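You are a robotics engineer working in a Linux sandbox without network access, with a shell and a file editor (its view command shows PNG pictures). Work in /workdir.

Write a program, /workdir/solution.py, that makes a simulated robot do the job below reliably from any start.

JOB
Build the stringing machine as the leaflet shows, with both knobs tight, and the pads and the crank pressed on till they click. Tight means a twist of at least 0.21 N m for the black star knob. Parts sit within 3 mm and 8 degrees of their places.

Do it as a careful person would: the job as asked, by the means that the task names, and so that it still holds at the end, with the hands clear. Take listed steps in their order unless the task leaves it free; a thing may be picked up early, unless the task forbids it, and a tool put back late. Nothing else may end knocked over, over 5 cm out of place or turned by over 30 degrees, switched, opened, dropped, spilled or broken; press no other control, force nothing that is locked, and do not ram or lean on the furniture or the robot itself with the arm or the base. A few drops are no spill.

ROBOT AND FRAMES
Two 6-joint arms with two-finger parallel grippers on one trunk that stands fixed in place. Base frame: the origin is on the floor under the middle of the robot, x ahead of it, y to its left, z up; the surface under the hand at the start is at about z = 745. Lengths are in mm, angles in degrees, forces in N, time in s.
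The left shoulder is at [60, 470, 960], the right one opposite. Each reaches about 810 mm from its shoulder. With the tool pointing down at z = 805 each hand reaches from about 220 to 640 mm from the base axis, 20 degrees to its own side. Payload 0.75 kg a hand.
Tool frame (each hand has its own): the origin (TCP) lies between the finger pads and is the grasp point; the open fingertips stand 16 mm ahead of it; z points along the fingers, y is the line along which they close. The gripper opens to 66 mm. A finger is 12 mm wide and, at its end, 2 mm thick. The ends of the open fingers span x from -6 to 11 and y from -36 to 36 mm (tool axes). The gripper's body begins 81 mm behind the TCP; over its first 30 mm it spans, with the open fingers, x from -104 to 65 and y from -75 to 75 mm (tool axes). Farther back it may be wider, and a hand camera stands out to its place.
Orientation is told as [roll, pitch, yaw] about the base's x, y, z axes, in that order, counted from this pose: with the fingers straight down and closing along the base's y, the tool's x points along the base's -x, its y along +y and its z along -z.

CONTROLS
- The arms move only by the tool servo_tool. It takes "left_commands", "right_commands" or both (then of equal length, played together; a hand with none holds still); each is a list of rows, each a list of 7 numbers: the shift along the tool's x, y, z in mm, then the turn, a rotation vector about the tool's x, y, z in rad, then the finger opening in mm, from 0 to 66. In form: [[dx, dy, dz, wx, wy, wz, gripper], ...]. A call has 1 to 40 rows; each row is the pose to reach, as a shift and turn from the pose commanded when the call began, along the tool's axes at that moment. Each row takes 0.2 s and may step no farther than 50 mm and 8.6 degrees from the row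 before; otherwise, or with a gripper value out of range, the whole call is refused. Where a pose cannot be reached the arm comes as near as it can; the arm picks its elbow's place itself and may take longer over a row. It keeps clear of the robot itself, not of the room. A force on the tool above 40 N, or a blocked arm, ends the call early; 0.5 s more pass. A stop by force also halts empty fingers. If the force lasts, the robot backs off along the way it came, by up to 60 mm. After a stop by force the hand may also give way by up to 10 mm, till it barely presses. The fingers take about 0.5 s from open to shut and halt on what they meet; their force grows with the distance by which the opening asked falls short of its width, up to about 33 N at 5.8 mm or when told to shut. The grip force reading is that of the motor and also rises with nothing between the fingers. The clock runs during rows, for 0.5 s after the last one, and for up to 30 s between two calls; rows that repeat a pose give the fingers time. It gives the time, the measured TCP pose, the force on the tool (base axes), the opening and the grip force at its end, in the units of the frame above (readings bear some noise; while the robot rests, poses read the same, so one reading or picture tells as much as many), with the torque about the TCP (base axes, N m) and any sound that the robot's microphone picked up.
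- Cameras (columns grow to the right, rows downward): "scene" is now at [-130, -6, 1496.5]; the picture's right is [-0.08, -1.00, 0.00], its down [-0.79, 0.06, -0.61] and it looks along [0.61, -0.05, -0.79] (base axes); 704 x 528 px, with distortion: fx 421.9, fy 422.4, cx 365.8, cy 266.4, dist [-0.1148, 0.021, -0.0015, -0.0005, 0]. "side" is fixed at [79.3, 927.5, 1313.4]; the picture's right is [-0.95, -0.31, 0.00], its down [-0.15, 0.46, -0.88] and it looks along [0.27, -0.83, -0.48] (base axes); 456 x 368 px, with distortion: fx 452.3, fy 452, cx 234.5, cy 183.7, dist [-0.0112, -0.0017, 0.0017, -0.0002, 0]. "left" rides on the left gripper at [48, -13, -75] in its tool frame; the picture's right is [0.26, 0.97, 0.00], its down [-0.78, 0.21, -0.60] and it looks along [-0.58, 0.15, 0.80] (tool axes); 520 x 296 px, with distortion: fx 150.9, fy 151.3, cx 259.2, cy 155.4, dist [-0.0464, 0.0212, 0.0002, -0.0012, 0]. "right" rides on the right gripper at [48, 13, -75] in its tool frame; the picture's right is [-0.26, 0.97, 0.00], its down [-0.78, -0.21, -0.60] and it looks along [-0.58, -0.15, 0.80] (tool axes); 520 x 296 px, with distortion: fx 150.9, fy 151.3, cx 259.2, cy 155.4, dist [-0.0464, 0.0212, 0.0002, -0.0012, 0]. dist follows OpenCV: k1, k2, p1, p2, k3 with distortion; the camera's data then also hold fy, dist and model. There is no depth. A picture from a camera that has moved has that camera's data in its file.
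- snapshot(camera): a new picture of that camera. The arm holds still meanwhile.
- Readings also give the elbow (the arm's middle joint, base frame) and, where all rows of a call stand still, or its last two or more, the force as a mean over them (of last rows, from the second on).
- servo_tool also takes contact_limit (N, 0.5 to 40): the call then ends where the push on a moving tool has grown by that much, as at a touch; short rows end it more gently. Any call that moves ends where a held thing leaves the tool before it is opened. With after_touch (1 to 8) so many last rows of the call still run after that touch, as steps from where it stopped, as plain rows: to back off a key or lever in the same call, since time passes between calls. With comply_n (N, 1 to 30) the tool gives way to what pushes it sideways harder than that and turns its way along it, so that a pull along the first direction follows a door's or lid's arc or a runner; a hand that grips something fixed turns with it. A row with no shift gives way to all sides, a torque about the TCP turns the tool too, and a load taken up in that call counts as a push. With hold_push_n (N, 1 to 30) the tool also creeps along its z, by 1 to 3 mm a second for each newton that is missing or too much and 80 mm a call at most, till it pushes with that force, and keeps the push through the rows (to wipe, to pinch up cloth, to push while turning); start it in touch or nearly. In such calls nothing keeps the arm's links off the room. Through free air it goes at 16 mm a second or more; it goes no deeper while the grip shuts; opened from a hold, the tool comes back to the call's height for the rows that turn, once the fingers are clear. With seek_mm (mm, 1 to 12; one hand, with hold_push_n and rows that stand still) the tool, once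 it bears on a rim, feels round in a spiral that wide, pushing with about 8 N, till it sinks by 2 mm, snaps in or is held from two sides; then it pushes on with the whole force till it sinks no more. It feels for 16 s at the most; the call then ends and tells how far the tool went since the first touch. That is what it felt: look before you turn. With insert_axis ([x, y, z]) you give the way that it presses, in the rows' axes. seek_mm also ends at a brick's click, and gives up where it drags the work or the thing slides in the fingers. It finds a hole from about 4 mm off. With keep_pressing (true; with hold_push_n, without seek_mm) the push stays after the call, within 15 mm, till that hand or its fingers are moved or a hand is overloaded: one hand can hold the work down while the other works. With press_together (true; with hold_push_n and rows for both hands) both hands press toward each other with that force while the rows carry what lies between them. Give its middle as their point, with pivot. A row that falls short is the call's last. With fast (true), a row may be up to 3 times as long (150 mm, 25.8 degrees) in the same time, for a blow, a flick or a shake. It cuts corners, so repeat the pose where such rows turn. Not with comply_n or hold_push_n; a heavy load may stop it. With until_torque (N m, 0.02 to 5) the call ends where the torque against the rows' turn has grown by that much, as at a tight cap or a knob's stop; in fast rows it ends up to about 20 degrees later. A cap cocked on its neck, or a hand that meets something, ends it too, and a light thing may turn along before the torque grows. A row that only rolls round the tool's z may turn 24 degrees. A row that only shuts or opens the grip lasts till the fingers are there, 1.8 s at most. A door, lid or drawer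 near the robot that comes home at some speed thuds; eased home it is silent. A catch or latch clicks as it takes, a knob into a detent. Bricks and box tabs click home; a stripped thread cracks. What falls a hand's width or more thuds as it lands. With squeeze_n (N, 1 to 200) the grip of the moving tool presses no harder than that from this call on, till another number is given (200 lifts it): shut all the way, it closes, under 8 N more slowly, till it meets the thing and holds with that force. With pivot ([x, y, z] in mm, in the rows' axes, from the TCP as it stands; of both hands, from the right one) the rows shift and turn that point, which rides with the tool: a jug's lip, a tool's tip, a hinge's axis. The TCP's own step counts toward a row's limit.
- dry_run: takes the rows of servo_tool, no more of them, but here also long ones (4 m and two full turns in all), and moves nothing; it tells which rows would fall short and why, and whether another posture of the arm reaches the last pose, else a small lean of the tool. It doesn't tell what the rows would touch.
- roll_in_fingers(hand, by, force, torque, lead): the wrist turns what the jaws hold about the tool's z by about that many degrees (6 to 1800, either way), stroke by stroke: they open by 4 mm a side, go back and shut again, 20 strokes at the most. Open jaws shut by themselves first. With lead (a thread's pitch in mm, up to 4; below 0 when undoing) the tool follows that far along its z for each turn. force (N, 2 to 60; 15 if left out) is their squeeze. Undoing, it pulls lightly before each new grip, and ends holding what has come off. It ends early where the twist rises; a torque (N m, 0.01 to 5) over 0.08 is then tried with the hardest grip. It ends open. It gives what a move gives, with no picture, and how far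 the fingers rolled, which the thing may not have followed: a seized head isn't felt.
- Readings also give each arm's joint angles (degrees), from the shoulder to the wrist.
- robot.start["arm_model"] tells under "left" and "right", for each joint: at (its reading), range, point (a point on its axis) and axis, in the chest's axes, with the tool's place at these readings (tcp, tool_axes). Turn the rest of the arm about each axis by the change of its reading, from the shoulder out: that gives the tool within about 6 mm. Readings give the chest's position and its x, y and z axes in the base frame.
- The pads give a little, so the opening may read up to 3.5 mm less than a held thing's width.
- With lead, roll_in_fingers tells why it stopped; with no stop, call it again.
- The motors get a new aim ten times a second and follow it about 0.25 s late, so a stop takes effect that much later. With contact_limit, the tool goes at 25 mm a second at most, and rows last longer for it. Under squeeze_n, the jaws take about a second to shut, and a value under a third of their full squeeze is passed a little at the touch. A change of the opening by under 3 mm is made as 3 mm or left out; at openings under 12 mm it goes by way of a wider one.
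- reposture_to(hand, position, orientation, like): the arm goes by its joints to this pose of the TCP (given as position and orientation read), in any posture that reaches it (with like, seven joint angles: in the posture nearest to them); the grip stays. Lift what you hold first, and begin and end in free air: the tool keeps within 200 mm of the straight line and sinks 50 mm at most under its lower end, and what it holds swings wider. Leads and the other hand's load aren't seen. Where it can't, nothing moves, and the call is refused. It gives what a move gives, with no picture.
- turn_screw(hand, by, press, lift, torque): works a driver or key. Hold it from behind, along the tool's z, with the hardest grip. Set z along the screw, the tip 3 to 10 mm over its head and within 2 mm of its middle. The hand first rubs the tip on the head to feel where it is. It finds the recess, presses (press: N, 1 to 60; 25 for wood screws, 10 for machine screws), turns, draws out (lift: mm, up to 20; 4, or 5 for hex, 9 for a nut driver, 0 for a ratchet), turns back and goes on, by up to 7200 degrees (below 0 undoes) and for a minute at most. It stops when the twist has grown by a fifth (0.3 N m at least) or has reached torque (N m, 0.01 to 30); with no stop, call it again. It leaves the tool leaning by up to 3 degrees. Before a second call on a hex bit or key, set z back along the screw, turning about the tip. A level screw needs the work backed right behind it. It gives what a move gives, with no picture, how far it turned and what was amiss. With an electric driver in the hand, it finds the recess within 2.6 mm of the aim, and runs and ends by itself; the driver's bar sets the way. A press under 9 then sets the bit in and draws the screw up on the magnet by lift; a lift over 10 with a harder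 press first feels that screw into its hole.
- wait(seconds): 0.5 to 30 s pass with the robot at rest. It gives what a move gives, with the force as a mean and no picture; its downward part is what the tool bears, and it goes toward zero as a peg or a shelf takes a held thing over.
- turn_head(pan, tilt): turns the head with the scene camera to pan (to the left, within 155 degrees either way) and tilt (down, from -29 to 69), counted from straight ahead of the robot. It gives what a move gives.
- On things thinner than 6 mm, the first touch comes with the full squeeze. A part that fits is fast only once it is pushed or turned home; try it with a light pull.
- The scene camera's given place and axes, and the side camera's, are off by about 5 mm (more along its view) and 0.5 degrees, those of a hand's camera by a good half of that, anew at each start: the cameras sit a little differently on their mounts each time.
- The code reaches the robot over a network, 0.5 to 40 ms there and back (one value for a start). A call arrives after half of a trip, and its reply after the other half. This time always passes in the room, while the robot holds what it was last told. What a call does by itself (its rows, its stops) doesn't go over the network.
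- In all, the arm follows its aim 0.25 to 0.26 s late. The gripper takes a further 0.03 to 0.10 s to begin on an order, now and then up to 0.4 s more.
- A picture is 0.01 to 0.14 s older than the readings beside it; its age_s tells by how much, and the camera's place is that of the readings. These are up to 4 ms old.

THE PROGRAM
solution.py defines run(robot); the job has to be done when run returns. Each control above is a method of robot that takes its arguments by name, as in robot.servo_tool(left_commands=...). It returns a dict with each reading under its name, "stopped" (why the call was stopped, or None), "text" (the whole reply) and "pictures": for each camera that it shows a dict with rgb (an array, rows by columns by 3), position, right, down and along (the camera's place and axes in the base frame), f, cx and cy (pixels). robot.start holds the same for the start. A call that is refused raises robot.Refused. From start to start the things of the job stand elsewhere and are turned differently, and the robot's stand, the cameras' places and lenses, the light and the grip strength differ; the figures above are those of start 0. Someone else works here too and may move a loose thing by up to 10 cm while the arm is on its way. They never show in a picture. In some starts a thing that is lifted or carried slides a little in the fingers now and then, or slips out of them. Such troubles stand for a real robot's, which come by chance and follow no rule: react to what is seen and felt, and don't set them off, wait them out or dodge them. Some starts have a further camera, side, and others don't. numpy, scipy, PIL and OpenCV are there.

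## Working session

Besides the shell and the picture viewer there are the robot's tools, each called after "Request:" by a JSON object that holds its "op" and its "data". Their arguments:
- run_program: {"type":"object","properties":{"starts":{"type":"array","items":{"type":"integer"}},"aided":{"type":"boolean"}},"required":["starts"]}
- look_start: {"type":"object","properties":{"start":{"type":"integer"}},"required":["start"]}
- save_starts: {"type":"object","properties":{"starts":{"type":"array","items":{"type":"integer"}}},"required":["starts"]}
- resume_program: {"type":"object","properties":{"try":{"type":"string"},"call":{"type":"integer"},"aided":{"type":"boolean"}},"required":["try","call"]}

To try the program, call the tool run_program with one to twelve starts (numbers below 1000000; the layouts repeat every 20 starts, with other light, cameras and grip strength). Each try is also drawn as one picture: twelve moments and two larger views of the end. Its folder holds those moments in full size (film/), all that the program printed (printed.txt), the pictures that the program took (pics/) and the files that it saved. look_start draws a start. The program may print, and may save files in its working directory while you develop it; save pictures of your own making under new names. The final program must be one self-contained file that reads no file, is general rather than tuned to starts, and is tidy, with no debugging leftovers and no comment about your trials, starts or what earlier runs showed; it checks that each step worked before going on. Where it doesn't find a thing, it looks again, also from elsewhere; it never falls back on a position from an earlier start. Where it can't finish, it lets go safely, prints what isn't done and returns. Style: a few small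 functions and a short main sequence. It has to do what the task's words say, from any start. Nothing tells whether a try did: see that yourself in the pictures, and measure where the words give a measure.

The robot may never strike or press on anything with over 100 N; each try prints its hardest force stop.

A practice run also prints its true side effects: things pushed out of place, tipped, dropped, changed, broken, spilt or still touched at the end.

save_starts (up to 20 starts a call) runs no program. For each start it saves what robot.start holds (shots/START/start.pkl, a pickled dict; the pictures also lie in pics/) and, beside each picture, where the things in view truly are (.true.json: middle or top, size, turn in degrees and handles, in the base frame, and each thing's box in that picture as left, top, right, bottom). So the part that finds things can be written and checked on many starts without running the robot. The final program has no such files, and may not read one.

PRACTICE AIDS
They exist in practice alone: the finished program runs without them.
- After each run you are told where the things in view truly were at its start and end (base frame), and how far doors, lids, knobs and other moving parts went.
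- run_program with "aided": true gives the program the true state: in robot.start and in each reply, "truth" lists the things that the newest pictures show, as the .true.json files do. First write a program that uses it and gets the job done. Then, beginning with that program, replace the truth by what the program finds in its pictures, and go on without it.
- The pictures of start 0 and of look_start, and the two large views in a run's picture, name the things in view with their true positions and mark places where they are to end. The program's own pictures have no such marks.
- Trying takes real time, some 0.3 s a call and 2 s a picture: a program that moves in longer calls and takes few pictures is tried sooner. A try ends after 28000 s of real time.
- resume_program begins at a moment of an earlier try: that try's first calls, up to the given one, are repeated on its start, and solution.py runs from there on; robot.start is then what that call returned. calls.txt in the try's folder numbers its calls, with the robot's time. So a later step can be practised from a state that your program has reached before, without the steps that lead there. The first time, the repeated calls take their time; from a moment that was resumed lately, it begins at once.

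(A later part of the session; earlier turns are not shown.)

```bash
cd /workdir && cat src/k_hands.py src/l_build.py
```

```text
# ---------------------------------------------------------------- taking and setting down


def search(world, spots, views=(), floors=FLOORS):
    find_parts(world, world.cover(spots, views), spots, floors)


def search_for_missing(world):
    """Looks for missing parts round the place where one was last seen, and then all over the table."""
    spots = table_spots(world, True)
    apart = np.linalg.norm((spots - world.last_seen)[:, :2], axis=1)
    left = spots[:, 1] > world.base.pose[1, 3]
    nearer = left == (world.last_seen[1] > world.base.pose[1, 3])
    for chosen in (apart < 130, apart < 260, nearer, ~nearer):
        if world.missing() and chosen.any():
            search(world, spots[chosen])


def inspect(world, part):
    """Refits a loose part to close pictures, those of a lying pad along its bore; forgets it if it isn't there."""
    bore = part.pose[:3, 2]
    sights = (unit(bore - 0.7 * Z), unit(-bore - 0.7 * Z), -Z) if part.kind.name == "pad" and abs(bore[2]) < 0.7 else [None] * 3
    views = world.look_round(part, sights)
    world.loose.remove(part)
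    world.last_seen = part.middle()
    seen = improved(world, part, views) if views else part
    if seen.merit < 0.4:
        raise Setback(f"the {part.kind.name} is no longer where it was")
    part.pose, part.merit, part.even, part.inspected = seen.pose, seen.merit, seen.even, True
    world.loose.append(part)


def sight(world, arm):
    """Measures how the part lies in the hand. Gives the step from where the arm takes its tool to be to where it is.

    It counts as slid or swung round in the fingers only if that fits the picture clearly better, a small part the more so.
    """
    shape, view = arm.held.shape, arm.look()
    world.measure([view], held=[Body(shape, view.tool @ arm.in_hand, margin=3)])
    for finger in view.blockers[:2]:
        finger.margin = 0.5
    tool = view.pose @ inverse(arm.mount())
    axes, tries = np.kron(np.eye(2), tool[:3, :3]), []
    firm = axes @ sureness([0.65, 0.5, 0.4], [0.4, 0.8, 0.7]) @ axes.T
    firm = np.linalg.inv(np.linalg.inv(firm) + np.diag([0, 0, 1, 0, 0, 0]))
    slack = axes @ sureness([2, 0.6, 2], [0.6, 5, 0.7]) @ axes.T
    doubt = np.clip((20 / shape.radius) ** 2, 0.03, 0.35)
    starts = [(slid, 0, firm, 0.08 * (slid > 0) + slid / 100) for slid in (0, 3, 6, 9)]
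    starts += [(slid, swung, slack, doubt + slid / 50) for slid in (0, 5) for swung in (0, -10, 10)]
    for slid, swung, sure, handicap in starts:
        at = tool @ pose(Z * 10, spin(Y * swung * DEG)) @ pose(-Z * 10) @ arm.as_taken
        body = Body(shape, shifted(at, -Z * slid), sure)
        fit([view], [body], (), (2.5, 1.5) if sure is firm else (4, 2.5, 1.5), still=True)
        tries.append((np.divide(*agreement([view], [body])) - handicap, body.pose))
    arm.in_hand = inverse(tool) @ max(tries, key=lambda t: t[0])[1]
    return tool @ inverse(view.tool)


def take(world, arm, source, index):
    """Takes and lifts a loose part. False if a look from above asks for a closer look and a new plan."""
    part, grip, width = source.part, source.grips.poses[index[2]], source.grips.widths[index[2]]
    part.pose, arm.opening = source.poses[index[1]], source.openings[index]
    world.travel(arm, arm.joints_to(backed_off(part.pose @ grip, 60)))
    view = arm.look()
    seen = Part(part.kind, part.pose)
    seen.sure = sureness([2, 2, 0.05], [0.05, 0.05, 3]) if part.even else sureness(1, 2)
    fit([view], [seen], world.things([part]), (3, 2, 1.5), still=True)
    world.loose.remove(part)
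    there = merit(world, seen, [view])
    world.loose.append(part)
    if there < (0.15 if part.inspected else 0.4):
        part.inspected, part.merit = False, 0.0
        return False
    part.pose, world.last_seen = seen.pose, seen.middle()
    tool = part.pose @ grip
    start = backed_off(tool, np.clip(carry(part.pose, part.shape.corners)[:, 2].max() - tool[2, 3] + 22, 10, 30))
    world.loose.remove(part)
    world.tried.append(tool)
    arm.slide_to(start)
    arm.settle(start, 1.2)
    if not arm.slide_to(tool, 0.25) or arm.above(tool) > 3.5:
        raise Setback(f"the fingers didn't get down to the {part.kind.name}")
    arm.fingers_to(0)
    if not width - 6.5 < arm.gap < width + 4.5:
        raise Setback(f"the fingers closed to {arm.gap:.0f} mm on the {part.kind.name}")
    off = gap_between(inverse(arm.tool()) @ part.pose, inverse(grip))
    arm.held, arm.in_hand, arm.width = part, nudged(inverse(grip), off * [1, 0, 1, 0, 1, 0]), arm.gap
    arm.as_taken, arm.load = arm.in_hand, source.grips.load
    if not arm.slide_to(shifted(arm.tool(), Z * 55)):
        raise Setback(f"the {part.kind.name} is stuck")
    return True


def draw_out(arm, rise):
    """Lifts the held part, gently at first. False if it is stuck."""
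    start = arm.tool()
    arm.slide_to(shifted(start, Z * 18), 0.25)
    if arm.above(start) < 8:
        arm.follow([arm.joints], 0.2)
        return False
    return arm.slide_to(shifted(start, Z * rise), 0.25)


def hover(world, arm, place, height):
    """Brings the held part to a height over its place, which is a function as that place is measured anew.

    Gives the tool pose that has the part in its place.
    """
    world.travel(arm, arm.joints_to(arm.sparing(shifted(place() @ inverse(arm.in_hand), Z * (height + 10)))))
    world.last_seen = place()[:3, 3]
    tool = inverse(sight(world, arm)) @ place() @ inverse(arm.in_hand)
    if leeway(arm.joints_to(tool)) < -4 or world.room(hand_at(tool, arm.gap)[:1], (), 3) < 2:
        raise Setback(f"the {arm.held.kind.name} has shifted too far in the hand")
    arm.slide_to(shifted(tool, Z * height))
    return tool


def let_go(world, arm, rise):
    arm.held, arm.load = None, 0.0
    wide = min(arm.width + 20, OPEN)
    arm.fingers_to(wide if clearance(hand_at(arm.tool(), wide), world.loose, 4) > 3 else min(arm.width + 11, OPEN))
    arm.slide_to(backed_off(arm.tool(), rise))


def leave(world, arm, at):
    """Lets go of the held part, which then lies loose at the pose."""
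    part = arm.held
    let_go(world, arm, 45)
    part.pose, part.merit, part.even, part.inspected = at, 0.0, True, False
    world.loose.append(part)


def put(world, arm, at):
    tool = hover(world, arm, lambda: at, 24)
    arm.settle(shifted(tool, Z * 18), 1.5)
    arm.slide_to(shifted(tool, -Z * 1.5), 0.2)
    leave(world, arm, at)


def put_aside(world, arm):
    """Sets what the hand holds on a free spot that suits the way it is held, or else back where it was taken."""
    grips = Grips(arm.held.shape, [(inverse(arm.in_hand), arm.width + 2, 0.0)], arm.load, -np.inf)
    stops = stops_for(world, arm.held, arm.tool()[:3, 3], side=arm.side, grips=grips)
    for stop in sorted(stops, key=lambda stop: stop.costs.min()):
        with contextlib.suppress(Setback):
            return put(world, arm, stop.poses[stop.best()[1]])
    return put(world, arm, arm.held.pose)


def fetch(world, kind, side, goal_for, help_out):
    """Takes a part of the kind in a grip that suits its goal, setting it down on the way where that is needed.

    help_out puts the other hand in its place by the goal. Gives the arm and the pose that the part is to have.
    """
    parts = sorted((part for part in world.loose if part.kind is kind), key=lambda part: -side * part.middle()[1])
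    for _ in range(10):
        if not parts:
            break
        part = parts[0]
        if not (part.plain() or part.inspected):
            inspect(world, part)
        goal = goal_for(part)
        legs = next_leg(world, part, goal)[1]
        if not legs:
            part.inspected, part.merit = False, 0.0
            parts.pop(0)
            continue
        source, target, hand, grip = legs[0]
        arm, at = world.arms[hand], target.poses[target.choice(hand, grip)[1]]
        index = source.choice(hand, grip)
        if target is goal and crowding(lifting(source.tools[index[1:]], 60), goal.beside) < 2:
            help_out()
        else:
            let_up(world)
        if take(world, arm, source, index):
            if target is goal:
                help_out()
                return arm, at
            put(world, arm, at)
    raise Setback(f"no {kind.name} could be taken")


def touch(world, arm, tool, exactly=False):
    """Sets the shut fingertips down at the pose, if asked exactly as a picture from over it shows it."""
    arm.opening = 0.0
    world.travel(arm, arm.joints_to(drawn_back(tool, 40)))
    if exactly:
        tool = world.correction(arm) @ tool
    arm.slide_to(shifted(tool, Z * 12))
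    arm.settle(shifted(tool, Z * 7), 1.5)
    arm.slide_to(shifted(tool, -Z * 2), 0.2)


def hold_down(world, arm, tool):
    if tool is not None and not arm.pressing:
        touch(world, arm, tool)
        arm.pressing, world.other_hand = 18.0, hand_at(arm.tool(), 0)
        arm.bear_down(arm.pressing)


def let_up(world):
    for arm in world.arms:
        if arm.pressing:
            arm.slide_to(shifted(arm.tool(), Z * 12), 0.25)
            arm.pressing, world.other_hand = 0.0, []
            arm.slide_to(drawn_back(arm.tool(), 30))


# ---------------------------------------------------------------- building

DRIFT = -0.7 * Y  # how the left hand strays as it comes down and bears; the right one strays the other way
BY_THE_BEAM = Grips(BAR, grip_at((110, 0, 7), Y, 48, (4,), 0, BOTH))
BY_THE_TAIL = Grips(FORK, grip_at((-29, 0, 4.6), Y, 28, (4,)))
BY_A_PIN = Grips(FORK, (grip for x, y in FORK_PINS for grip in grip_at((x, y, 18), unit(Y * x - X * y), 7.4, (4,), 0, BOTH)))


def helping(world, step):
    """The arm that holds the bar down during a step, its pose for that if it has one, and its hand there."""
    side = step.side(world)
    arm = world.arms[int(side > 0)]
    tool = holding_pose(world, arm, step.seat(world)[:3, 3]) if side else None
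    return arm, tool, [] if tool is None else hand_at(tool, 0)


def peck(arm, tool, above, level, firmly):
    """From a height above the tool pose, lowers the held part onto or past a level. Gives the height reached, or None."""
    if not arm.settle(shifted(tool, Z * above), 0.7 if firmly else 1.5):
        return None
    arm.slide_to(shifted(tool, Z * (level - 7)), 0.15)
    if firmly and level - 3.5 <= arm.above(tool) < level + 0.5:
        arm.slide_to(shifted(tool, Z * (level - 11)), 0.15)
    return arm.above(tool)


def enter(world, arm, step, place):
    """Lowers the held part at its measured place, and then at spots round that, till it sinks past the first entry.

    A part that sinks but a little is first set down well aside, to feel the height of the tip.
    Gives the tool pose that has the part in its place.
    """
    top, touches = step.entries[0], []
    offsets = [DRIFT * -arm.side + spin(Z * (ring * 60 + turn) * arm.side * DEG) @ X * (1.3 + 0.4 * ring) * (turn > 0)
               for ring in range(4) for turn in (0, 120, 240, 360)]
    for offset in [None] * (top < 15) + offsets:
        tool = hover(world, arm, place, top + 12)
        level = max(touches) - tool[2, 3] if touches else top - max((tool @ (arm.as_taken - arm.in_hand))[2, 3], 0)
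        aim = shifted(tool, world.base.pose[:3, 0] * 6.5 if offset is None else offset)
        height = peck(arm, aim, max(level, top) + 8, level, offset is not None)
        if height is not None:
            if offset is not None and height < level - 3.5:
                return shifted(aim, Z * (level - top) * bool(touches))
            touches.append(arm.tool()[2, 3])
            arm.slide_to(shifted(arm.tool(), Z * (top + 22 - height)), 0.25)
    raise Setback(f"the {step.kind.name} doesn't go on")


def lower(arm, tool, step):
    """Lowers the held part past the step's further entries, feeling for the way where it catches."""
    for entry in step.entries[1:]:
        if arm.above(tool) > entry - 3:
            arm.slide_to(shifted(tool, Z * (entry - 7)), 0.15)
        if arm.above(tool) > entry - 3:
            arm.seek(6)
            if arm.above(tool) > entry - 3:
                return False
            tool = pose(np.r_[arm.tool()[:2, 3], tool[2, 3]], tool[:3, :3])
    if not step.screws and arm.above(tool) > 2:
        arm.slide_to(shifted(tool, -Z), 0.18)
    return step.screws or arm.above(tool) < 8


def press(arm, limit):
    """Pushes down harder and harder till something clicks, and takes the push off again."""
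    start = arm.aim
    while not arm.clicked and arm.reading("contact_force")[2] < limit and abs(arm.aim - start).max() < 8 * DEG:
        if not arm.bear_down(3):
            break
    arm.follow([arm.joints], 0.2)


def set_on(world, arm, step, like):
    """Brings the held part down on its place as far as it goes; like is its pose there.

    A disc that catches swings round in the fingers, so it has one try for each grip.
    """
    for _ in range(1 if step.kind.disc else 3):
        tool = enter(world, arm, step, lambda: step.mouth(world) @ like)
        aside = (step.seat(world) - step.mouth(world))[:3, 3] * (1 - Z)
        if np.linalg.norm(aside) > 0.5:
            arm.slide_to(shifted(arm.tool(), aside), 0.15)
        if lower(arm, shifted(tool, aside), step) or not draw_out(arm, step.entries[0] + 22 - arm.above(tool)):
            if step.clicks:
                press(arm, 30)
            return
    raise Setback(f"the {step.kind.name} doesn't go down")


def mount(world, step):
    """Fetches a part and sets it in the step's place. One that slips out right over it is looked for there."""
    helper, holding, beside = helping(world, step)
    side, seat, rise = step.side(world), step.seat(world), step.entries[0] + 22
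    swings = range(-30, 31, 10) if step.kind.name == "bar" else (0,)
    arm, at = fetch(world, step.kind, side, lambda part: Station(world, part, seat, rise, False, side, beside, swings=swings),
                    lambda: hold_down(world, helper, holding))
    part, like, arm.clicked = arm.held, inverse(seat) @ at, False
    try:
        set_on(world, arm, step, like)
    except Setback:
        if arm.held or np.linalg.norm((arm.tool() @ arm.in_hand - seat)[:2, 3]) > 15:
            raise
    let_go(world, arm, rise)
    step.hold(world, part, flat(0, 0, 0, wrapped(yaw_of(like), 2 * np.pi / step.kind.turns)))
    step.fast = arm.clicked if step.clicks else not step.screws
    let_up(world)


def gauge(world, step):
    """Looks at the step's place and gives the part's height over its seat; raises Setback if it isn't there."""
    part = step.part
    views = world.look_round(part)
    world.measure(views, [part])
    world.built.remove(part)
    tries, turns = [], {"knob": (0, 20, 40), "bar": range(-36, 37, 3), "fork": range(-6, 7, 3)}.get(step.kind.name, (0,))
    for height, turn in itertools.product((0, 3.5, 7.5, *step.entries), turns):
        trial = Part(step.kind, step.seat(world) @ flat(0, 0, height, turn * DEG))
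        trial.sure = sureness([0.7, 0.7, 3], [1, 1, max(step.play, 2)])
        fit(views, [trial], world.things(), (3, 2, 1.5), still=True)
        tries.append((merit(world, trial, views) - height / 400, trial.pose))
    share, seen = max(tries, key=lambda t: t[0])
    world.last_seen, found = part.middle(), inverse(step.seat(world)) @ seen
    if share < 0.25:
        if step.done:
            world.built.append(part)
        else:
            step.part = None
        raise Setback(f"the {step.kind.name} isn't seen in its place")
    step.hold(world, part, flat(0, 0, found[2, 3] * (found[2, 3] > step.low), yaw_of(found)))
    world.measure(views)
    return found[2, 3]


def push_home(world, step):
    """Presses the part down with the shut fingertips."""
    part, side = step.part, step.side(world)
    helper, holding, beside = helping(world, step)
    spot = carry(part.pose, [8 * (step.kind.name == "crank"), 0, part.shape.hulls[0][:, 2].max()])
    arm = helper.other if side else world.nearer_arm(spot)
    tool = poke_at(world, arm, spot, beside)[1]
    if tool is None:
        raise Setback(f"no hand can press the {step.kind.name}")
    hold_down(world, helper, holding)
    world.tried.append(tool)
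    arm.clicked = False
    touch(world, arm, tool, exactly=True)
    press(arm, 33 if step.clicks else 16)
    arm.slide_to(drawn_back(arm.tool(), 35))
    step.fast |= arm.clicked
    let_up(world)


def tighten(arm, strokes, height):
    """Turns on in small steps from where the knob began to resist. Tells if the twist rose enough."""
    start, gap = strokes.angle(arm.tool()), arm.gap
    for angle in np.arange(start, start + strokes.SPARE, 1.5):
        step = arm.joints_to(strokes.tool(angle + 1.5, height)) - arm.joints_to(strokes.tool(angle, height))
        arm.send([arm.aim + step] * 2)
        twist = arm.reading("ft_torque")[2]
        if (twist > TIGHT and angle > start + 4) or (twist > 0.45 and arm.gap > gap + 1.2):
            return True
    return False


def screw_down(world, step, height):
    """Turns the knob down stroke by stroke till it is tight."""
    helper, holding, beside = helping(world, step)
    arm, knob = helper.other, step.part
    strokes = plan_strokes(world, arm, knob, step.seat(world), beside)
    hold_down(world, helper, holding)
    arm.opening = strokes.OPENING
    world.travel(arm, arm.joints_to(strokes.tool(0, 45)))
    strokes.seat = shifted(strokes.seat, (world.correction(arm) @ step.seat(world) - strokes.seat)[:3, 3])
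    arm.slide_to(strokes.tool(0, height))
    for _ in range(int((height / PITCH + 2) * 360 / strokes.span)):
        arm.settle(strokes.tool(0, height), 1.5)
        arm.fingers_to(0)
        if not 22 < arm.gap < 35:
            raise Setback("the fingers missed the knob")
        turned = arm.send(arm.aims_for(arm.joints_to(strokes.arc(0, strokes.span, height - 1.5)[1:])), until_torque=0.25)
        step.fast = not turned and tighten(arm, strokes, height)
        angle = strokes.angle(arm.tool())
        height = max(height - PITCH * angle / 360, 0)
        arm.fingers_to(strokes.OPENING)
        if step.fast:
            break
        if arm.adrift:
            arm.jump_to(arm.joints)
        arm.follow(arm.joints_to(strokes.arc(angle, 0, height + 1)), 1.3)
    arm.slide_to(shifted(arm.tool(), Z * 35))
    let_up(world)


def free_hands(world):
    for arm in world.arms:
        if arm.held and world.room(world.moving_with(arm, arm.tool()), (), 4) < 4 and not draw_out(arm, 50):
            leave(world, arm, arm.tool() @ arm.in_hand)
        if not (arm.held or arm.pressing) and world.room(hand_at(arm.tool(), arm.gap), world.boards, 15) < 15 or arm.tool()[2, 3] < 810:
            arm.fingers_to(arm.opening if arm.held else min(max(arm.opening, arm.gap + 9), OPEN))
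            arm.slide_to(backed_off(arm.tool(), 45))
    let_up(world)
    for arm in world.arms:
        if arm.held:
            put_aside(world, arm)


def withdraw(world):
    if world.furniture:
        free_hands(world)
    for arm in world.arms:
        world.park(arm)
    return True


def persist(world, action, *arguments, tries=14):
    """Repeats an action, recovering from each setback, till it tells that it has worked."""
    troubled = False
    for _ in range(tries):
        try:
            if troubled and world.furniture:
                free_hands(world)
                world.check_base()
                search_for_missing(world)
            troubled = False
            if action(world, *arguments):
                return True
        except (Setback, world.robot.Refused) as trouble:
            print(f"trying again: {trouble}")
            troubled = True
    return False


def prepare(world, step):
    """Straightens the part that the step will lock, or looks where the clamped fork has its pins."""
    if step.kind.name == "pin":
        persist(world, straighten, step.locks, 0.5, [step.locks], BY_THE_BEAM, tries=4)
    elif step.kind.name == "knob":
        persist(world, straighten, step.locks, 1.3, [step.locks], BY_A_PIN, tries=3)
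    elif step.kind.name == "pad":
        step.on.play = 0.7
        gauge(world, step.on)


def advance(world, step):
    """Does what a step still needs. True once the part is seen in its place and is fast."""
    if step.part is None:
        prepare(world, step)
        mount(world, step)
    height = gauge(world, step)
    if step.fast and height < step.low:
        return True
    if step.screws and height < 11:
        screw_down(world, step, height)
    elif step.kind.name in ("pin", "pad", "crank") and height < step.entries[0] - 3:
        push_home(world, step)
    else:
        step.take_back(world)
    return False


def straighten(world, step, within, handles, grips):
    """Takes the play out of a part's heading by closing the fingers round one of the handles, which turn with it."""
    gauge(world, step)
    askew = yaw_of(inverse(step.seat(world)) @ step.part.pose)
    if abs(askew) < within * DEG:
        return True
    turns = [step.part.pose @ flat(0, 0, 0, -askew * share) @ inverse(step.part.pose) for share in (0, 0.5, 1)]
    ways = [[Station(world, handle.part, turn @ handle.part.pose, 40, True, grips=grips) for turn in turns] for handle in handles]
    first, middle, last = min(ways, key=lambda stations: stations[0].costs.min())
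    index, width = first.best(middle, last), grips.widths[0]
    arm, tool, straight = world.arms[index[0]], first.tools[index[1:]], last.tools[index[1:]]
    arm.opening = width + 18
    world.travel(arm, arm.joints_to(shifted(tool, Z * 40)))
    as_read = world.correction(arm)
    arm.slide_to(as_read @ tool, 0.25)
    arm.slide_to(as_read @ straight, 0.1)
    arm.settle(as_read @ straight, 0.7)
    for opening in (width + 8, width + 4, width, width + 18):
        arm.fingers_to(opening)
    arm.slide_to(shifted(arm.tool(), Z * 40))
    return False


def survey(world):
    views = world.get_bearings()
    world.last_seen = world.base.pose[:3, 3]
    search(world, table_spots(world), views, FLOORS[:2])
    search_for_missing(world)


def build(world, steps):
    for step in steps:
        world.tried = []
        step.done = persist(world, advance, step)
        if not (step.done or step.clicks and step.part):
            return
    pin, forks = steps[2], [step for step in steps if step.kind.name == "fork"]
    persist(world, straighten, pin.locks, 0.5, forks, BY_THE_TAIL, tries=6)
    pin.done = False
    pin.done = persist(world, advance, pin)


def run(robot):
    world, steps = World(robot), leaflet()
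    try:
        survey(world)
        build(world, steps)
    except (Setback, robot.Refused) as trouble:
        print(f"giving up: {trouble}")
    persist(world, withdraw, tries=3)
    undone = [step.kind.name for step in steps if not step.done]
    print(f"not done: {', '.join(undone)}" if undone else "the stringing machine is built")
```

```bash
cd /workdir && cat src/a_geom.py src/b_view.py src/c_kin.py src/d_shapes.py
```

```text
import contextlib
import itertools
import re

import cv2
import numpy as np
from scipy.spatial import ConvexHull, cKDTree
from scipy.spatial.transform import Rotation

X, Y, Z = np.eye(3)
DEG = np.pi / 180

# ---------------------------------------------------------------- poses (4 x 4 matrices, mm)


def unit(v):
    return v / np.maximum(np.linalg.norm(v, axis=-1, keepdims=True), 1e-12)


def spin(vector):
    return cv2.Rodrigues(np.asarray(vector, float))[0]


def spin_of(matrix):
    return Rotation.from_matrix(matrix[:3, :3]).as_rotvec()


def pose(place=(0, 0, 0), axes=None):
    out = np.eye(4)
    out[:3, 3] = place
    if axes is not None:
        out[:3, :3] = axes
    return out


def flat(x, y, z, yaw=0.0):
    return pose((x, y, z), spin(Z * yaw))


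def inverse(p):
    return pose(-p[:3, :3].T @ p[:3, 3], p[:3, :3].T)


def carry(p, points):
    return np.asarray(points, float) @ p[:3, :3].T + p[:3, 3]


def nudged(p, step):
    """The pose shifted by step[:3] and turned about its own origin by step[3:], in outer axes."""
    return pose(p[:3, 3] + step[:3], spin(step[3:]) @ p[:3, :3])


def shifted(p, shift):
    return pose(p[:3, 3] + shift, p[:3, :3])


def gap_between(p, origin):
    """The step that nudges origin onto p."""
    return np.r_[p[:3, 3] - origin[:3, 3], spin_of(p[:3, :3] @ origin[:3, :3].T)]


def levered(lever):
    """What a step (6 x 6) does at a point that lies a lever away."""
    steps = np.eye(6)
    steps[:3, 3:] = np.cross(np.eye(3), lever).T
    return steps


def yaw_of(p):
    return np.arctan2(p[1, 0], p[0, 0])


def wrapped(angle, period=2 * np.pi):
    return (angle + period / 2) % period - period / 2


# ---------------------------------------------------------------- shapes made of convex solids


def circle(radius, at=(0, 0), sides=32):
    angles = (np.arange(sides) + 0.5) * 2 * np.pi / sides
    return radius * (1 + 3.3 / sides ** 2) * np.c_[np.cos(angles), np.sin(angles)] + at


def oblong(x0, x1, y0, y1):
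    return np.array([[x0, y0], [x1, y0], [x1, y1], [x0, y1]], float)


def square(side, at=(0, 0)):
    return oblong(-side / 2, side / 2, -side / 2, side / 2) + at


def level(outline, z):
    return np.c_[outline, np.full(len(outline), float(z))]


def prism(outline, z0, z1):
    return np.r_[level(outline, z0), level(outline, z1)]


def rod(radius, z0, z1, at=(0, 0), chamfer=0.0):
    sides = 32 if radius > 9.5 else 16
    body = prism(circle(radius, at, sides), z0, z1 - chamfer)
    return np.r_[body, level(circle(radius - chamfer, at, sides), z1)] if chamfer else body


class Shape:
    """Convex solids (point sets) and rims (outline, height, facing) that show as edges."""

    def __init__(self, solids, rims=(), spacing=2.5):
        self.solids, lines = [], []
        for points in solids:
            hull = ConvexHull(points)
            planes = hull.equations[np.unique(hull.equations.round(5) + 0.0, axis=0, return_index=True)[1]]
            middle = (points.min(0) + points.max(0)) / 2
            self.solids.append((planes, middle, np.linalg.norm(points - middle, axis=1).max()))
            for i, (corners, others) in enumerate(zip(hull.simplices, hull.neighbors)):
                for k, j in enumerate(others):
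                    n0, n1 = hull.equations[i, :3], hull.equations[j, :3]
                    if i < j and n0 @ n1 < 0.9999:
                        a, b = points[np.delete(corners, k)]
                        lines.append((a, b, n0, n1))
        for outline, z, facing in rims:
            ring = level(outline, z)
            lines += [(a, b, Z * facing, Z * 0) for a, b in zip(ring, np.roll(ring, -1, 0))]
        samples = []
        for a, b, n0, n1 in lines:
            length = np.linalg.norm(b - a)
            count = int(np.ceil(length / spacing - 0.01)) or 1
            samples += [np.r_[a + (b - a) * (k + 0.5) / count, (b - a) / length, n0, n1, length / count]
                        for k in range(count)]
        samples = np.array(samples)
        self.points, self.tangents, self.n0, self.n1 = np.split(samples[:, :12], 4, axis=1)
        self.lengths = samples[:, 12]
        self.sharp = (self.n0 * self.n1).sum(1) < 0.8
        self.hulls = list(solids)
        self.corners = np.vstack(solids)
        self.middle = (self.corners.min(0) + self.corners.max(0)) / 2
        self.radius = np.linalg.norm(self.corners - self.middle, axis=1).max()

    def facing(self, eye, outline=False):
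        """Indices of the edge samples on the outline and, unless only that is asked, those facing the eye."""
        sight = unit(eye - self.points)
        f0, f1 = (sight * self.n0).sum(1), (sight * self.n1).sum(1)
        return np.flatnonzero((self.sharp & (np.maximum(f0, f1) > 0.03) & (not outline)) | (f0 * f1 < 0))

    def hides(self, eye, points, margin=-0.25):
        """Which points lie behind the shape, grown by margin, as seen from the eye."""
        rays = points - eye
        span = (rays * rays).sum(1)
        hidden = np.zeros(len(points), bool)

        def passing(rows, middle, radius):
            along = np.clip(rays[rows] @ (middle - eye) / span[rows], 0, 1)
            miss = eye + rays[rows] * along[:, None] - middle
            return rows[(miss * miss).sum(1) < (radius + 2 * abs(margin)) ** 2]

        close = passing(np.arange(len(points)), self.middle, self.radius)
        for planes, middle, radius in self.solids if len(close) else ():
            rows = passing(close, middle, radius)
            if len(rows):
                slope = rays[rows] @ planes[:, :3].T
                cut = (margin - planes[:, :3] @ eye - planes[:, 3]) / np.where(slope == 0, 1e-9, slope)
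                enter = np.where(slope < 0, cut, 0).max(1)
                leave = np.where(slope >= 0, cut, 1).min(1)
                hidden[rows] |= np.maximum(enter, 0) < np.minimum(leave, 1)
        return hidden

    def distance(self, points, within):
        """How near the nearest of the points comes, if nearer than within; below zero inside."""
        points = points[np.linalg.norm(points - self.middle, axis=1) < self.radius + within]
        for planes, middle, radius in self.solids if len(points) else ():
            near = points[np.linalg.norm(points - middle, axis=1) < radius + within]
            if len(near):
                within = min(within, (near @ planes[:, :3].T + planes[:, 3]).max(1).min())
        return within


def clearance(bodies, others, within=25.0):
    """The least gap between two sets of bodies, up to within."""
    for a, b in itertools.product(bodies, others):
        between = inverse(b.pose) @ a.pose
        if np.linalg.norm(carry(between, a.shape.middle) - b.shape.middle) < a.shape.radius + b.shape.radius + within:
            within = min(within, b.shape.distance(carry(between, a.shape.points), max(within, 0)))
            within = min(within, a.shape.distance(carry(inverse(between), b.shape.points), max(within, 0)))
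    return within


# ---------------------------------------------------------------- pictures and edge fitting


class Body:
    """A shape at a pose. sure (6 x 6) weighs a step away from the pose in guess; None fixes the pose.

    With a parent, guess is told in the parent's frame.
    """

    def __init__(self, shape, at, sure=None, margin=-0.25):
        self.shape, self.pose, self.guess, self.sure, self.margin = shape, at, at, sure, margin
        self.parent = None


def sureness(shift, turn):
    """The weights for spreads in mm and in degrees, each one value or three."""
    return np.diag(1 / np.r_[np.ones(3) * shift, np.ones(3) * turn * DEG] ** 2)


class View:
    """A picture with its lens and the camera's pose."""

    def __init__(self, picture):
        self.rgb = picture["rgb"]
        self.smooth = cv2.GaussianBlur(self.rgb.astype(np.float32), (0, 0), 0.7)
        self.focal = np.array([picture["f"], picture.get("fy", picture["f"])])
        self.centre = np.array([picture["cx"], picture["cy"]])
        self.dist = np.array(picture.get("dist", np.zeros(5)), float)
        axes = np.array([picture["right"], picture["down"], picture["along"]], float).T
        self.told = pose(picture["position"], Rotation.from_matrix(axes).as_matrix())
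        self.pose = self.guess = self.told
        self.sure, self.parent, self.paints, self.blockers = None, None, None, []

    def pixels(self, points):
        local = carry(inverse(self.pose), points)
        depth = np.maximum(local[:, 2], 1e-3)
        x, y = local[:, 0] / depth, local[:, 1] / depth
        k1, k2, p1, p2, k3 = self.dist
        r2 = x * x + y * y
        gain = 1 + r2 * (k1 + r2 * (k2 + r2 * k3))
        bent = np.c_[x * gain + 2 * p1 * x * y + p2 * (r2 + 2 * x * x),
                     y * gain + 2 * p2 * x * y + p1 * (r2 + 2 * y * y)]
        return np.clip(bent * self.focal + self.centre, -1e4, 1e4)

    def rays(self, pixels):
        lens = np.array([[self.focal[0], 0, self.centre[0]], [0, self.focal[1], self.centre[1]], [0, 0, 1]])
        straight = cv2.undistortPointsIter(np.asarray(pixels, float).reshape(-1, 1, 2), lens, self.dist,
                                           None, None, (3, 30, 1e-8)).reshape(-1, 2)
        return np.c_[straight, np.ones(len(straight))] @ self.pose[:3, :3].T

    def on_level(self, pixels, z):
        rays = self.rays(pixels)
        return self.pose[:3, 3] + rays * ((z - self.pose[2, 3]) / rays[:, 2])[:, None]

    def inside(self, pixels, border=3):
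        size = np.array(self.rgb.shape[1::-1])
        return ((pixels > border) & (pixels < size - 1 - border)).all(1)

    def colours(self, pixels):
        where = pixels.reshape(len(pixels), -1, 2).astype(np.float32)
        found = cv2.remap(self.smooth, where, None, cv2.INTER_LINEAR, borderMode=cv2.BORDER_REPLICATE)
        return found.reshape(*pixels.shape[:-1], 3)

    def unhidden(self, points, bodies):
        seen = np.ones(len(points), bool)
        for body in bodies:
            back = inverse(body.pose)
            seen &= ~body.shape.hides(carry(back, self.pose[:3, 3]), carry(back, points), body.margin)
        return seen

    def free_of(self, bodies):
        """A mask of the pixels that neither the fingers nor the bodies cover."""
        height, width = self.rgb.shape[:2]
        pixels = np.stack(np.meshgrid(np.arange(1.5, width, 4), np.arange(1.5, height, 4)), -1)
        free = self.unhidden(self.pose[:3, 3] + self.rays(pixels) * 2000, [*bodies, *self.blockers])
        return cv2.resize(cv2.erode(free.reshape(pixels.shape[:2]).astype(np.float32), None), (width, height))

    def shows(self, points):
        """Which points it shows from near by and from well above."""
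        rays = points - self.pose[:3, 3]
        return (self.inside(self.pixels(points), 12) & self.unhidden(points, self.blockers)
                & (np.linalg.norm(rays, axis=1) < 400) & (unit(rays)[:, 2] < -0.55))


class Edges:
    """The edge samples of some bodies that a view shows, and the picture's edges near them."""

    def __init__(self, view, bodies, blockers=(), outline=False):
        self.view, self.bodies = view, bodies
        picks = [body.shape.facing(carry(inverse(body.pose), view.pose[:3, 3]), outline) for body in bodies]
        self.owner = np.concatenate([np.full(len(p), i) for i, p in enumerate(picks)])
        self.index = np.concatenate(picks)
        self.local = np.vstack([b.shape.points[p] for b, p in zip(bodies, picks)])
        steps = np.vstack([b.shape.tangents[p] * b.shape.lengths[p, None] @ b.pose[:3, :3].T
                           for b, p in zip(bodies, picks)])
        points = self.points()
        self.at = view.pixels(points)
        along = (view.pixels(points + 0.1 * steps) - self.at) * 10
        self.normal = unit(along[:, ::-1] * [1, -1])
        self.weight = np.minimum(np.linalg.norm(along, axis=1) / 3, 1)
        self.keep(view.inside(self.at))
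        self.keep(view.unhidden(self.points(), [*bodies, *blockers, *view.blockers]))

    def keep(self, rows):
        for name in ("owner", "index", "local", "at", "normal", "weight"):
            setattr(self, name, getattr(self, name)[rows])

    def points(self):
        poses = np.array([body.pose for body in self.bodies])[self.owner]
        return np.einsum("nij,nj->ni", poses[:, :3, :3], self.local) + poses[:, :3, 3]

    def search(self, reach):
        """Notes each step in colour along the samples' normals, within reach pixels."""
        offsets = np.arange(-np.ceil(reach) - 1.5, np.ceil(reach) + 1.6, 0.5)
        line = self.at[:, None] + self.normal[:, None] * offsets[:, None]
        beside = (self.normal[:, ::-1] * [1, -1])[:, None]
        colours = sum(self.view.colours(line + beside * k) for k in (-1, 0, 1)) / 3
        slope = np.linalg.norm(colours[:, 2:] - colours[:, :-2], axis=2)
        slope /= np.sqrt(colours[:, 1:-1].mean(2) / 150 + 0.25)
        low, mid, high = slope[:, :-2], slope[:, 1:-1], slope[:, 2:]
        self.found = offsets[2:-2] + 0.25 * (low - high) / np.minimum(low - 2 * mid + high, -1e-6)
        self.strength = np.where((mid > low) & (mid >= high), np.clip((mid - 3) / 12, 0, 1), 0)
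        self.strength *= np.sqrt(mid / (slope.max(1, keepdims=True) + 1e-6))
        self.found = np.where(self.strength > 0, self.found, 0)

    def misfit(self, points, tolerance):
        """Each sample's distance from its likeliest edge in pixels, and the trust in that edge."""
        moved = ((self.view.pixels(points) - self.at) * self.normal).sum(1)
        apart = self.found - moved[:, None]
        trust = self.strength / (1 + (apart / tolerance) ** 2) ** 2
        rows, best = np.arange(len(points)), trust.argmax(1)
        return apart[rows, best], trust[rows, best]

    def slopes(self, points):
        """How each sample's pixel moves along its normal for a shift of its point."""
        axes = self.view.pose[:3, :3]
        local = (points - self.view.pose[:3, 3]) @ axes
        scaled = self.normal * self.view.focal / local[:, 2:]
        return np.c_[scaled, -(scaled * local[:, :2]).sum(1) / local[:, 2]] @ axes.T


def equations(found, free, tolerance, arm):
    """The normal equations of the edges for a step of each free thing and, last, of the arm's errors."""
    slots = {id(thing): slice(6 * k, 6 * k + 6) for k, thing in enumerate(free)}
    size = 6 * len(free) + (len(arm.errors) if arm else 0)
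    weights, pull = np.zeros((size, size)), np.zeros(size)
    for edges in found:
        points, view = edges.points(), edges.view
        apart, trust = edges.misfit(points, tolerance)
        slopes, effect = edges.slopes(points), np.zeros((len(points), size))
        for thing, share in [(view, -1)] + [(b, edges.owner[:, None] == k) for k, b in enumerate(edges.bodies)]:
            if id(thing) in slots:
                effect[:, slots[id(thing)]] = share * np.c_[slopes, np.cross(points - thing.pose[:3, 3], slopes)]
        if arm:
            effect[:, 6 * len(free):] = effect[:, slots[id(view)]] @ arm.camera_steps(view.joints)[1]
        weighed = effect.T * (trust * edges.weight / (0.4 + 0.4 * tolerance ** 2))
        weights, pull = weights + weighed @ effect, pull + weighed @ apart
    for thing in free:
        effect, guess = np.zeros((6, size)), thing.parent.pose @ thing.guess if thing.parent else thing.guess
        effect[:, slots[id(thing)]] = np.eye(6)
        if id(thing.parent) in slots:
            effect[:, slots[id(thing.parent)]] = -levered(guess[:3, 3] - thing.parent.pose[:3, 3])
        weighed = effect.T @ thing.sure
        weights, pull = weights + weighed @ effect, pull - weighed @ gap_between(thing.pose, guess)
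    if arm:
        weights[6 * len(free):, 6 * len(free):] += np.diag(ERROR_SPREADS ** -2)
        pull[6 * len(free):] -= arm.errors * ERROR_SPREADS ** -2
    return weights, pull


def fit(views, bodies, blockers=(), reaches=(4, 2.5, 1.5), outline=False, arm=None, still=False):
    """Moves the free bodies, the free views unless still, and the arm's errors till model and pictures agree.

    Gives the covariance of all that was free.
    """
    free = [thing for thing in (*bodies, *(() if still else views)) if thing.sure is not None]
    for reach in reaches:
        found = [edges for edges in (Edges(view, bodies, blockers, outline) for view in views) if len(edges.at)]
        for edges in found:
            edges.search(reach)
        for tolerance in (0.7 * reach, 0.5 * reach, 0.35 * reach):
            weights, pull = equations(found, free, tolerance, arm)
            step = np.linalg.solve(weights, pull)
            for k, thing in enumerate(free):
                thing.pose = nudged(thing.pose, step[6 * k:6 * k + 6])
            if arm:
                arm.correct(step[6 * len(free):], views)
    return np.linalg.inv(weights)


def agreement(views, bodies, blockers=()):
    """The length of model edge that the pictures bear out, and the length in view, in steps of 3 pixels."""
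    borne, shown = 0.0, 1e-6
    for view in views:
        edges = Edges(view, bodies, blockers)
        if len(edges.at):
            edges.search(1.5)
            borne += edges.misfit(edges.points(), 1.2)[1] @ edges.weight
            shown += edges.weight.sum()
    return borne, shown


# ---------------------------------------------------------------- the arms' kinematics

HAND_LENGTH = 199.7
LINKS = np.array([[0, 0, 0], [60, 0, 300], [0, 0, 0], [0, 0, 300], [0, 0, 0], [0, 0, HAND_LENGTH]])
JOINT_RANGE = np.array([[-175, -104, 2, -175, -105, -175], [175, 70, 178, 175, 126, 175]]) * DEG
POINTING_DOWN = np.diag([-1.0, 1, -1])


def shoulder(side):
    """side is 1 for the left arm and -1 for the right."""
    return np.array([60, 470 * side, 960.0])


def chain(side, joints):
    """The tool's pose, and each joint's axis and a point on it."""
    axes, points, turn, place = [], [], np.eye(3), shoulder(side)
    for axis, angle, link in zip((-side * Z, Y, Y, -side * Z, Y, -side * Z), joints, LINKS):
        axes.append(turn @ axis)
        points.append(place)
        turn = turn @ spin(axis * angle)
        place = place + turn @ link
    return pose(place, turn), np.array(axes), np.array(points)


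def joints_for(side, tool):
    """The elbow-up joint angles for a tool pose, or for a stack of them; out of reach, those of the stretched arm."""
    x, y, z = np.moveaxis(tool[..., :3, 3] - HAND_LENGTH * tool[..., :3, 2] - shoulder(side), -1, 0)
    azimuth, reach = np.arctan2(y, x), np.hypot(x, y)
    upper, crook = np.hypot(60, 300), np.arctan2(60, 300)
    bend = np.arccos(np.clip((reach ** 2 + z ** 2 - upper ** 2 - 300 ** 2) / (600 * upper), -1, 1))
    lift = np.arctan2(reach, z) - np.arctan2(300 * np.sin(bend), upper + 300 * np.cos(bend))
    ca, sa, cp, sp = np.cos(azimuth), np.sin(azimuth), np.cos(lift + bend), np.sin(lift + bend)
    forearm = np.stack([cp * ca, cp * sa, -sp, -sa, ca, 0 * ca, sp * ca, sp * sa, cp], -1).reshape(*x.shape, 3, 3)
    rest = forearm @ tool[..., :3, :3]
    return np.stack([-side * azimuth, lift - crook, bend + crook, -side * np.arctan2(rest[..., 1, 2], rest[..., 0, 2]),
                     np.arccos(np.clip(rest[..., 2, 2], -1, 1)), -side * np.arctan2(rest[..., 2, 1], -rest[..., 2, 0])], -1)


def wrist_place(joints):
    """How far out from the shoulder and how far over it the wrist is."""
    upper, fore = joints[..., 1], joints[..., 1] + joints[..., 2]
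    return 60 * np.cos(upper) + 300 * (np.sin(upper) + np.sin(fore)), 300 * (np.cos(upper) + np.cos(fore)) - 60 * np.sin(upper)


def joint_steps(side, joints, point):
    """The step (6 x 6) that a point riding with the hand makes for each joint's turn."""
    _, axes, points = chain(side, joints)
    return np.c_[np.cross(axes, point - points), axes].T


def pose_as_read(position, orientation):
    return pose(position, Rotation.from_euler("xyz", orientation, degrees=True).as_matrix() @ POINTING_DOWN)


def camera_mount(side):
    axes = np.array([[side * 0.256, 0.9667, 0], [-0.7755, side * 0.2053, -0.597], [-0.5772, side * 0.1528, 0.8022]])
    return pose((48, -13 * side, -75), Rotation.from_matrix(axes.T).as_matrix())


# ---------------------------------------------------------------- the things of the job

TABLE = 745.0
BOARD = 9.0
DECK = 33.7
BUSH, SPINDLE, POST = (60, 0), (236.5, 0), 150
FORK_PINS = ((42, 70), (42, -70))

SLAB = prism(oblong(-165, 273.7, -59.4, 59.4), 3, DECK)
BASE = Shape(
    [SLAB, rod(7.8, DECK, DECK + 36), rod(10.7, DECK, DECK + 12, BUSH), rod(23.3, DECK, DECK + 6, SPINDLE),
     rod(15.3, DECK, DECK + 46, SPINDLE), rod(5.4, DECK, DECK + 89.5, SPINDLE),
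     prism(square(8, SPINDLE), DECK + 89.5, DECK + 100)],
    [(circle(4.3, BUSH, 16), DECK + 12, 1)]
    + [(circle(3.1, (x, y), 8), DECK + 0.5, 1) for x in (-146, 173.3) for y in (-44.8, 44.8)], spacing=4)
BOARDS = {1: Shape([prism(oblong(-165, 165, -99.7, 99.7), 0, BOARD)], spacing=6),
          -1: Shape([prism(oblong(-165, 165, -104.7, 104.7), 0, BOARD)], spacing=6)}


def through(outline, height):
    return [(outline, height, 1), (outline, 0, -1)]


def fork_arm(pin):
    way = unit(np.array([36, np.sign(pin[1]) * 50]))
    turns = np.linspace(-90, 90, 7) * DEG
    tip = pin + np.outer(np.cos(turns), way * 10.5) + np.outer(np.sin(turns), way[::-1] * [12, -12])
    return prism(np.r_[tip, np.array([[-8, 20], [17, 20]]) * np.sign(pin)], 0, 9.2)


RING = Shape([rod(27, 0, 12)], through(circle(8.3), 12))
BAR = Shape([prism(oblong(-170, 170, -24, 24), 0, 14)]
            + [solid for x in (-POST, POST) for solid in (prism(square(11.7, (x, 0)), 14, 67), rod(3.6, 67, 82, (x, 0)))],
            through(circle(8.3), 14) + through(circle(4.3, (60, 0), 16), 14) + through(circle(4.3, (-60, 0), 16), 14),
            spacing=3)
PIN = Shape([rod(10, 22.3, 42, chamfer=1.1), rod(3.8, 0, 22.3)])
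TOWER = Shape([prism(square(40), 0, 45)], through(square(13), 45))
FORK = Shape([prism(square(39.8), 0, 9.2), prism(oblong(-36, -20, -14, 14), 0, 9.2)]
             + [solid for pin in FORK_PINS for solid in (fork_arm(pin), rod(3.7, 9.2, 22, pin))], through(square(13), 9.2))
KNOB = Shape([prism(circle(14.2, sides=6), 8, 22), rod(8.7, 0, 8)], [(circle(3.7, sides=16), 0, -1)])
PAD = Shape([rod(9, 0, 20, chamfer=1.4)], [(circle(4, sides=16), 0, -1)])
WHEEL = Shape([rod(26, 0, 10.2)], through(circle(6.6, sides=16), 10.2))
DRUM = Shape([rod(22, 0, 4), rod(15, 4, 30), rod(22, 30, 34)], through(circle(6.1, sides=16), 34))
CRANK = Shape([prism(square(21.6), 0, 12.4), prism(oblong(10.8, 59.6, -7, 7), 0.6, 7.9), rod(8.2, 7.9, 39.6, (50.2, 0), 1.3)],
              through(square(9), 12.4))
HOLDER = Shape([rod(11.7, 0, 24)], [(circle(4.3, sides=16), 24, 1)])

FINGER = np.array([[10.5, 0, 16], [1, 0, 16], [10.5, 2, 16], [1, 2, 16], [27, 0, -42], [27, 10, -42], [-20, 0, -50],
                   [-20, 18, -50], [20, 20, -40]])
KNUCKLE = np.array([[x, y, z] for y in (0, 26) for x, z in
                    ((29, -46), (31, -52), (28, -58), (22, -81), (-24, -81), (-24, -50), (24, -42))])
FINGERS = {side: Shape([FINGER * [1, side, 1], KNUCKLE * [1, side, 1]], spacing=4) for side in (1, -1)}
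HOUSING = Shape([prism(oblong(-30, 30, -75, 75), -104, -81), prism(oblong(-32, 32, -40, 40), -225, -104),
                 prism(oblong(30, 65, -28, 28), -100, -66),
                 np.array([[x, y, z] for y in (-23, 23) for x, z in ((-30, -100), (-103, -94), (-113, -117), (-74, -137), (-30, -125))])],
                spacing=6)
PLATE = Shape([prism(oblong(-100, 181, -630, 630), 700, 834)] + [prism(oblong(-60, 175, y - 85, y + 85), 834, 866) for y in (470, -470)],
              spacing=12)
LEAFLET = Shape([np.array([[x, y, z] for x in (-170, 320) for y, z in ((165, 0), (265, 290), (400, 0))])], spacing=12)
WORK_ROOM = Shape([rod(30, 0, 90), rod(85, 90, 260)], spacing=20)
```

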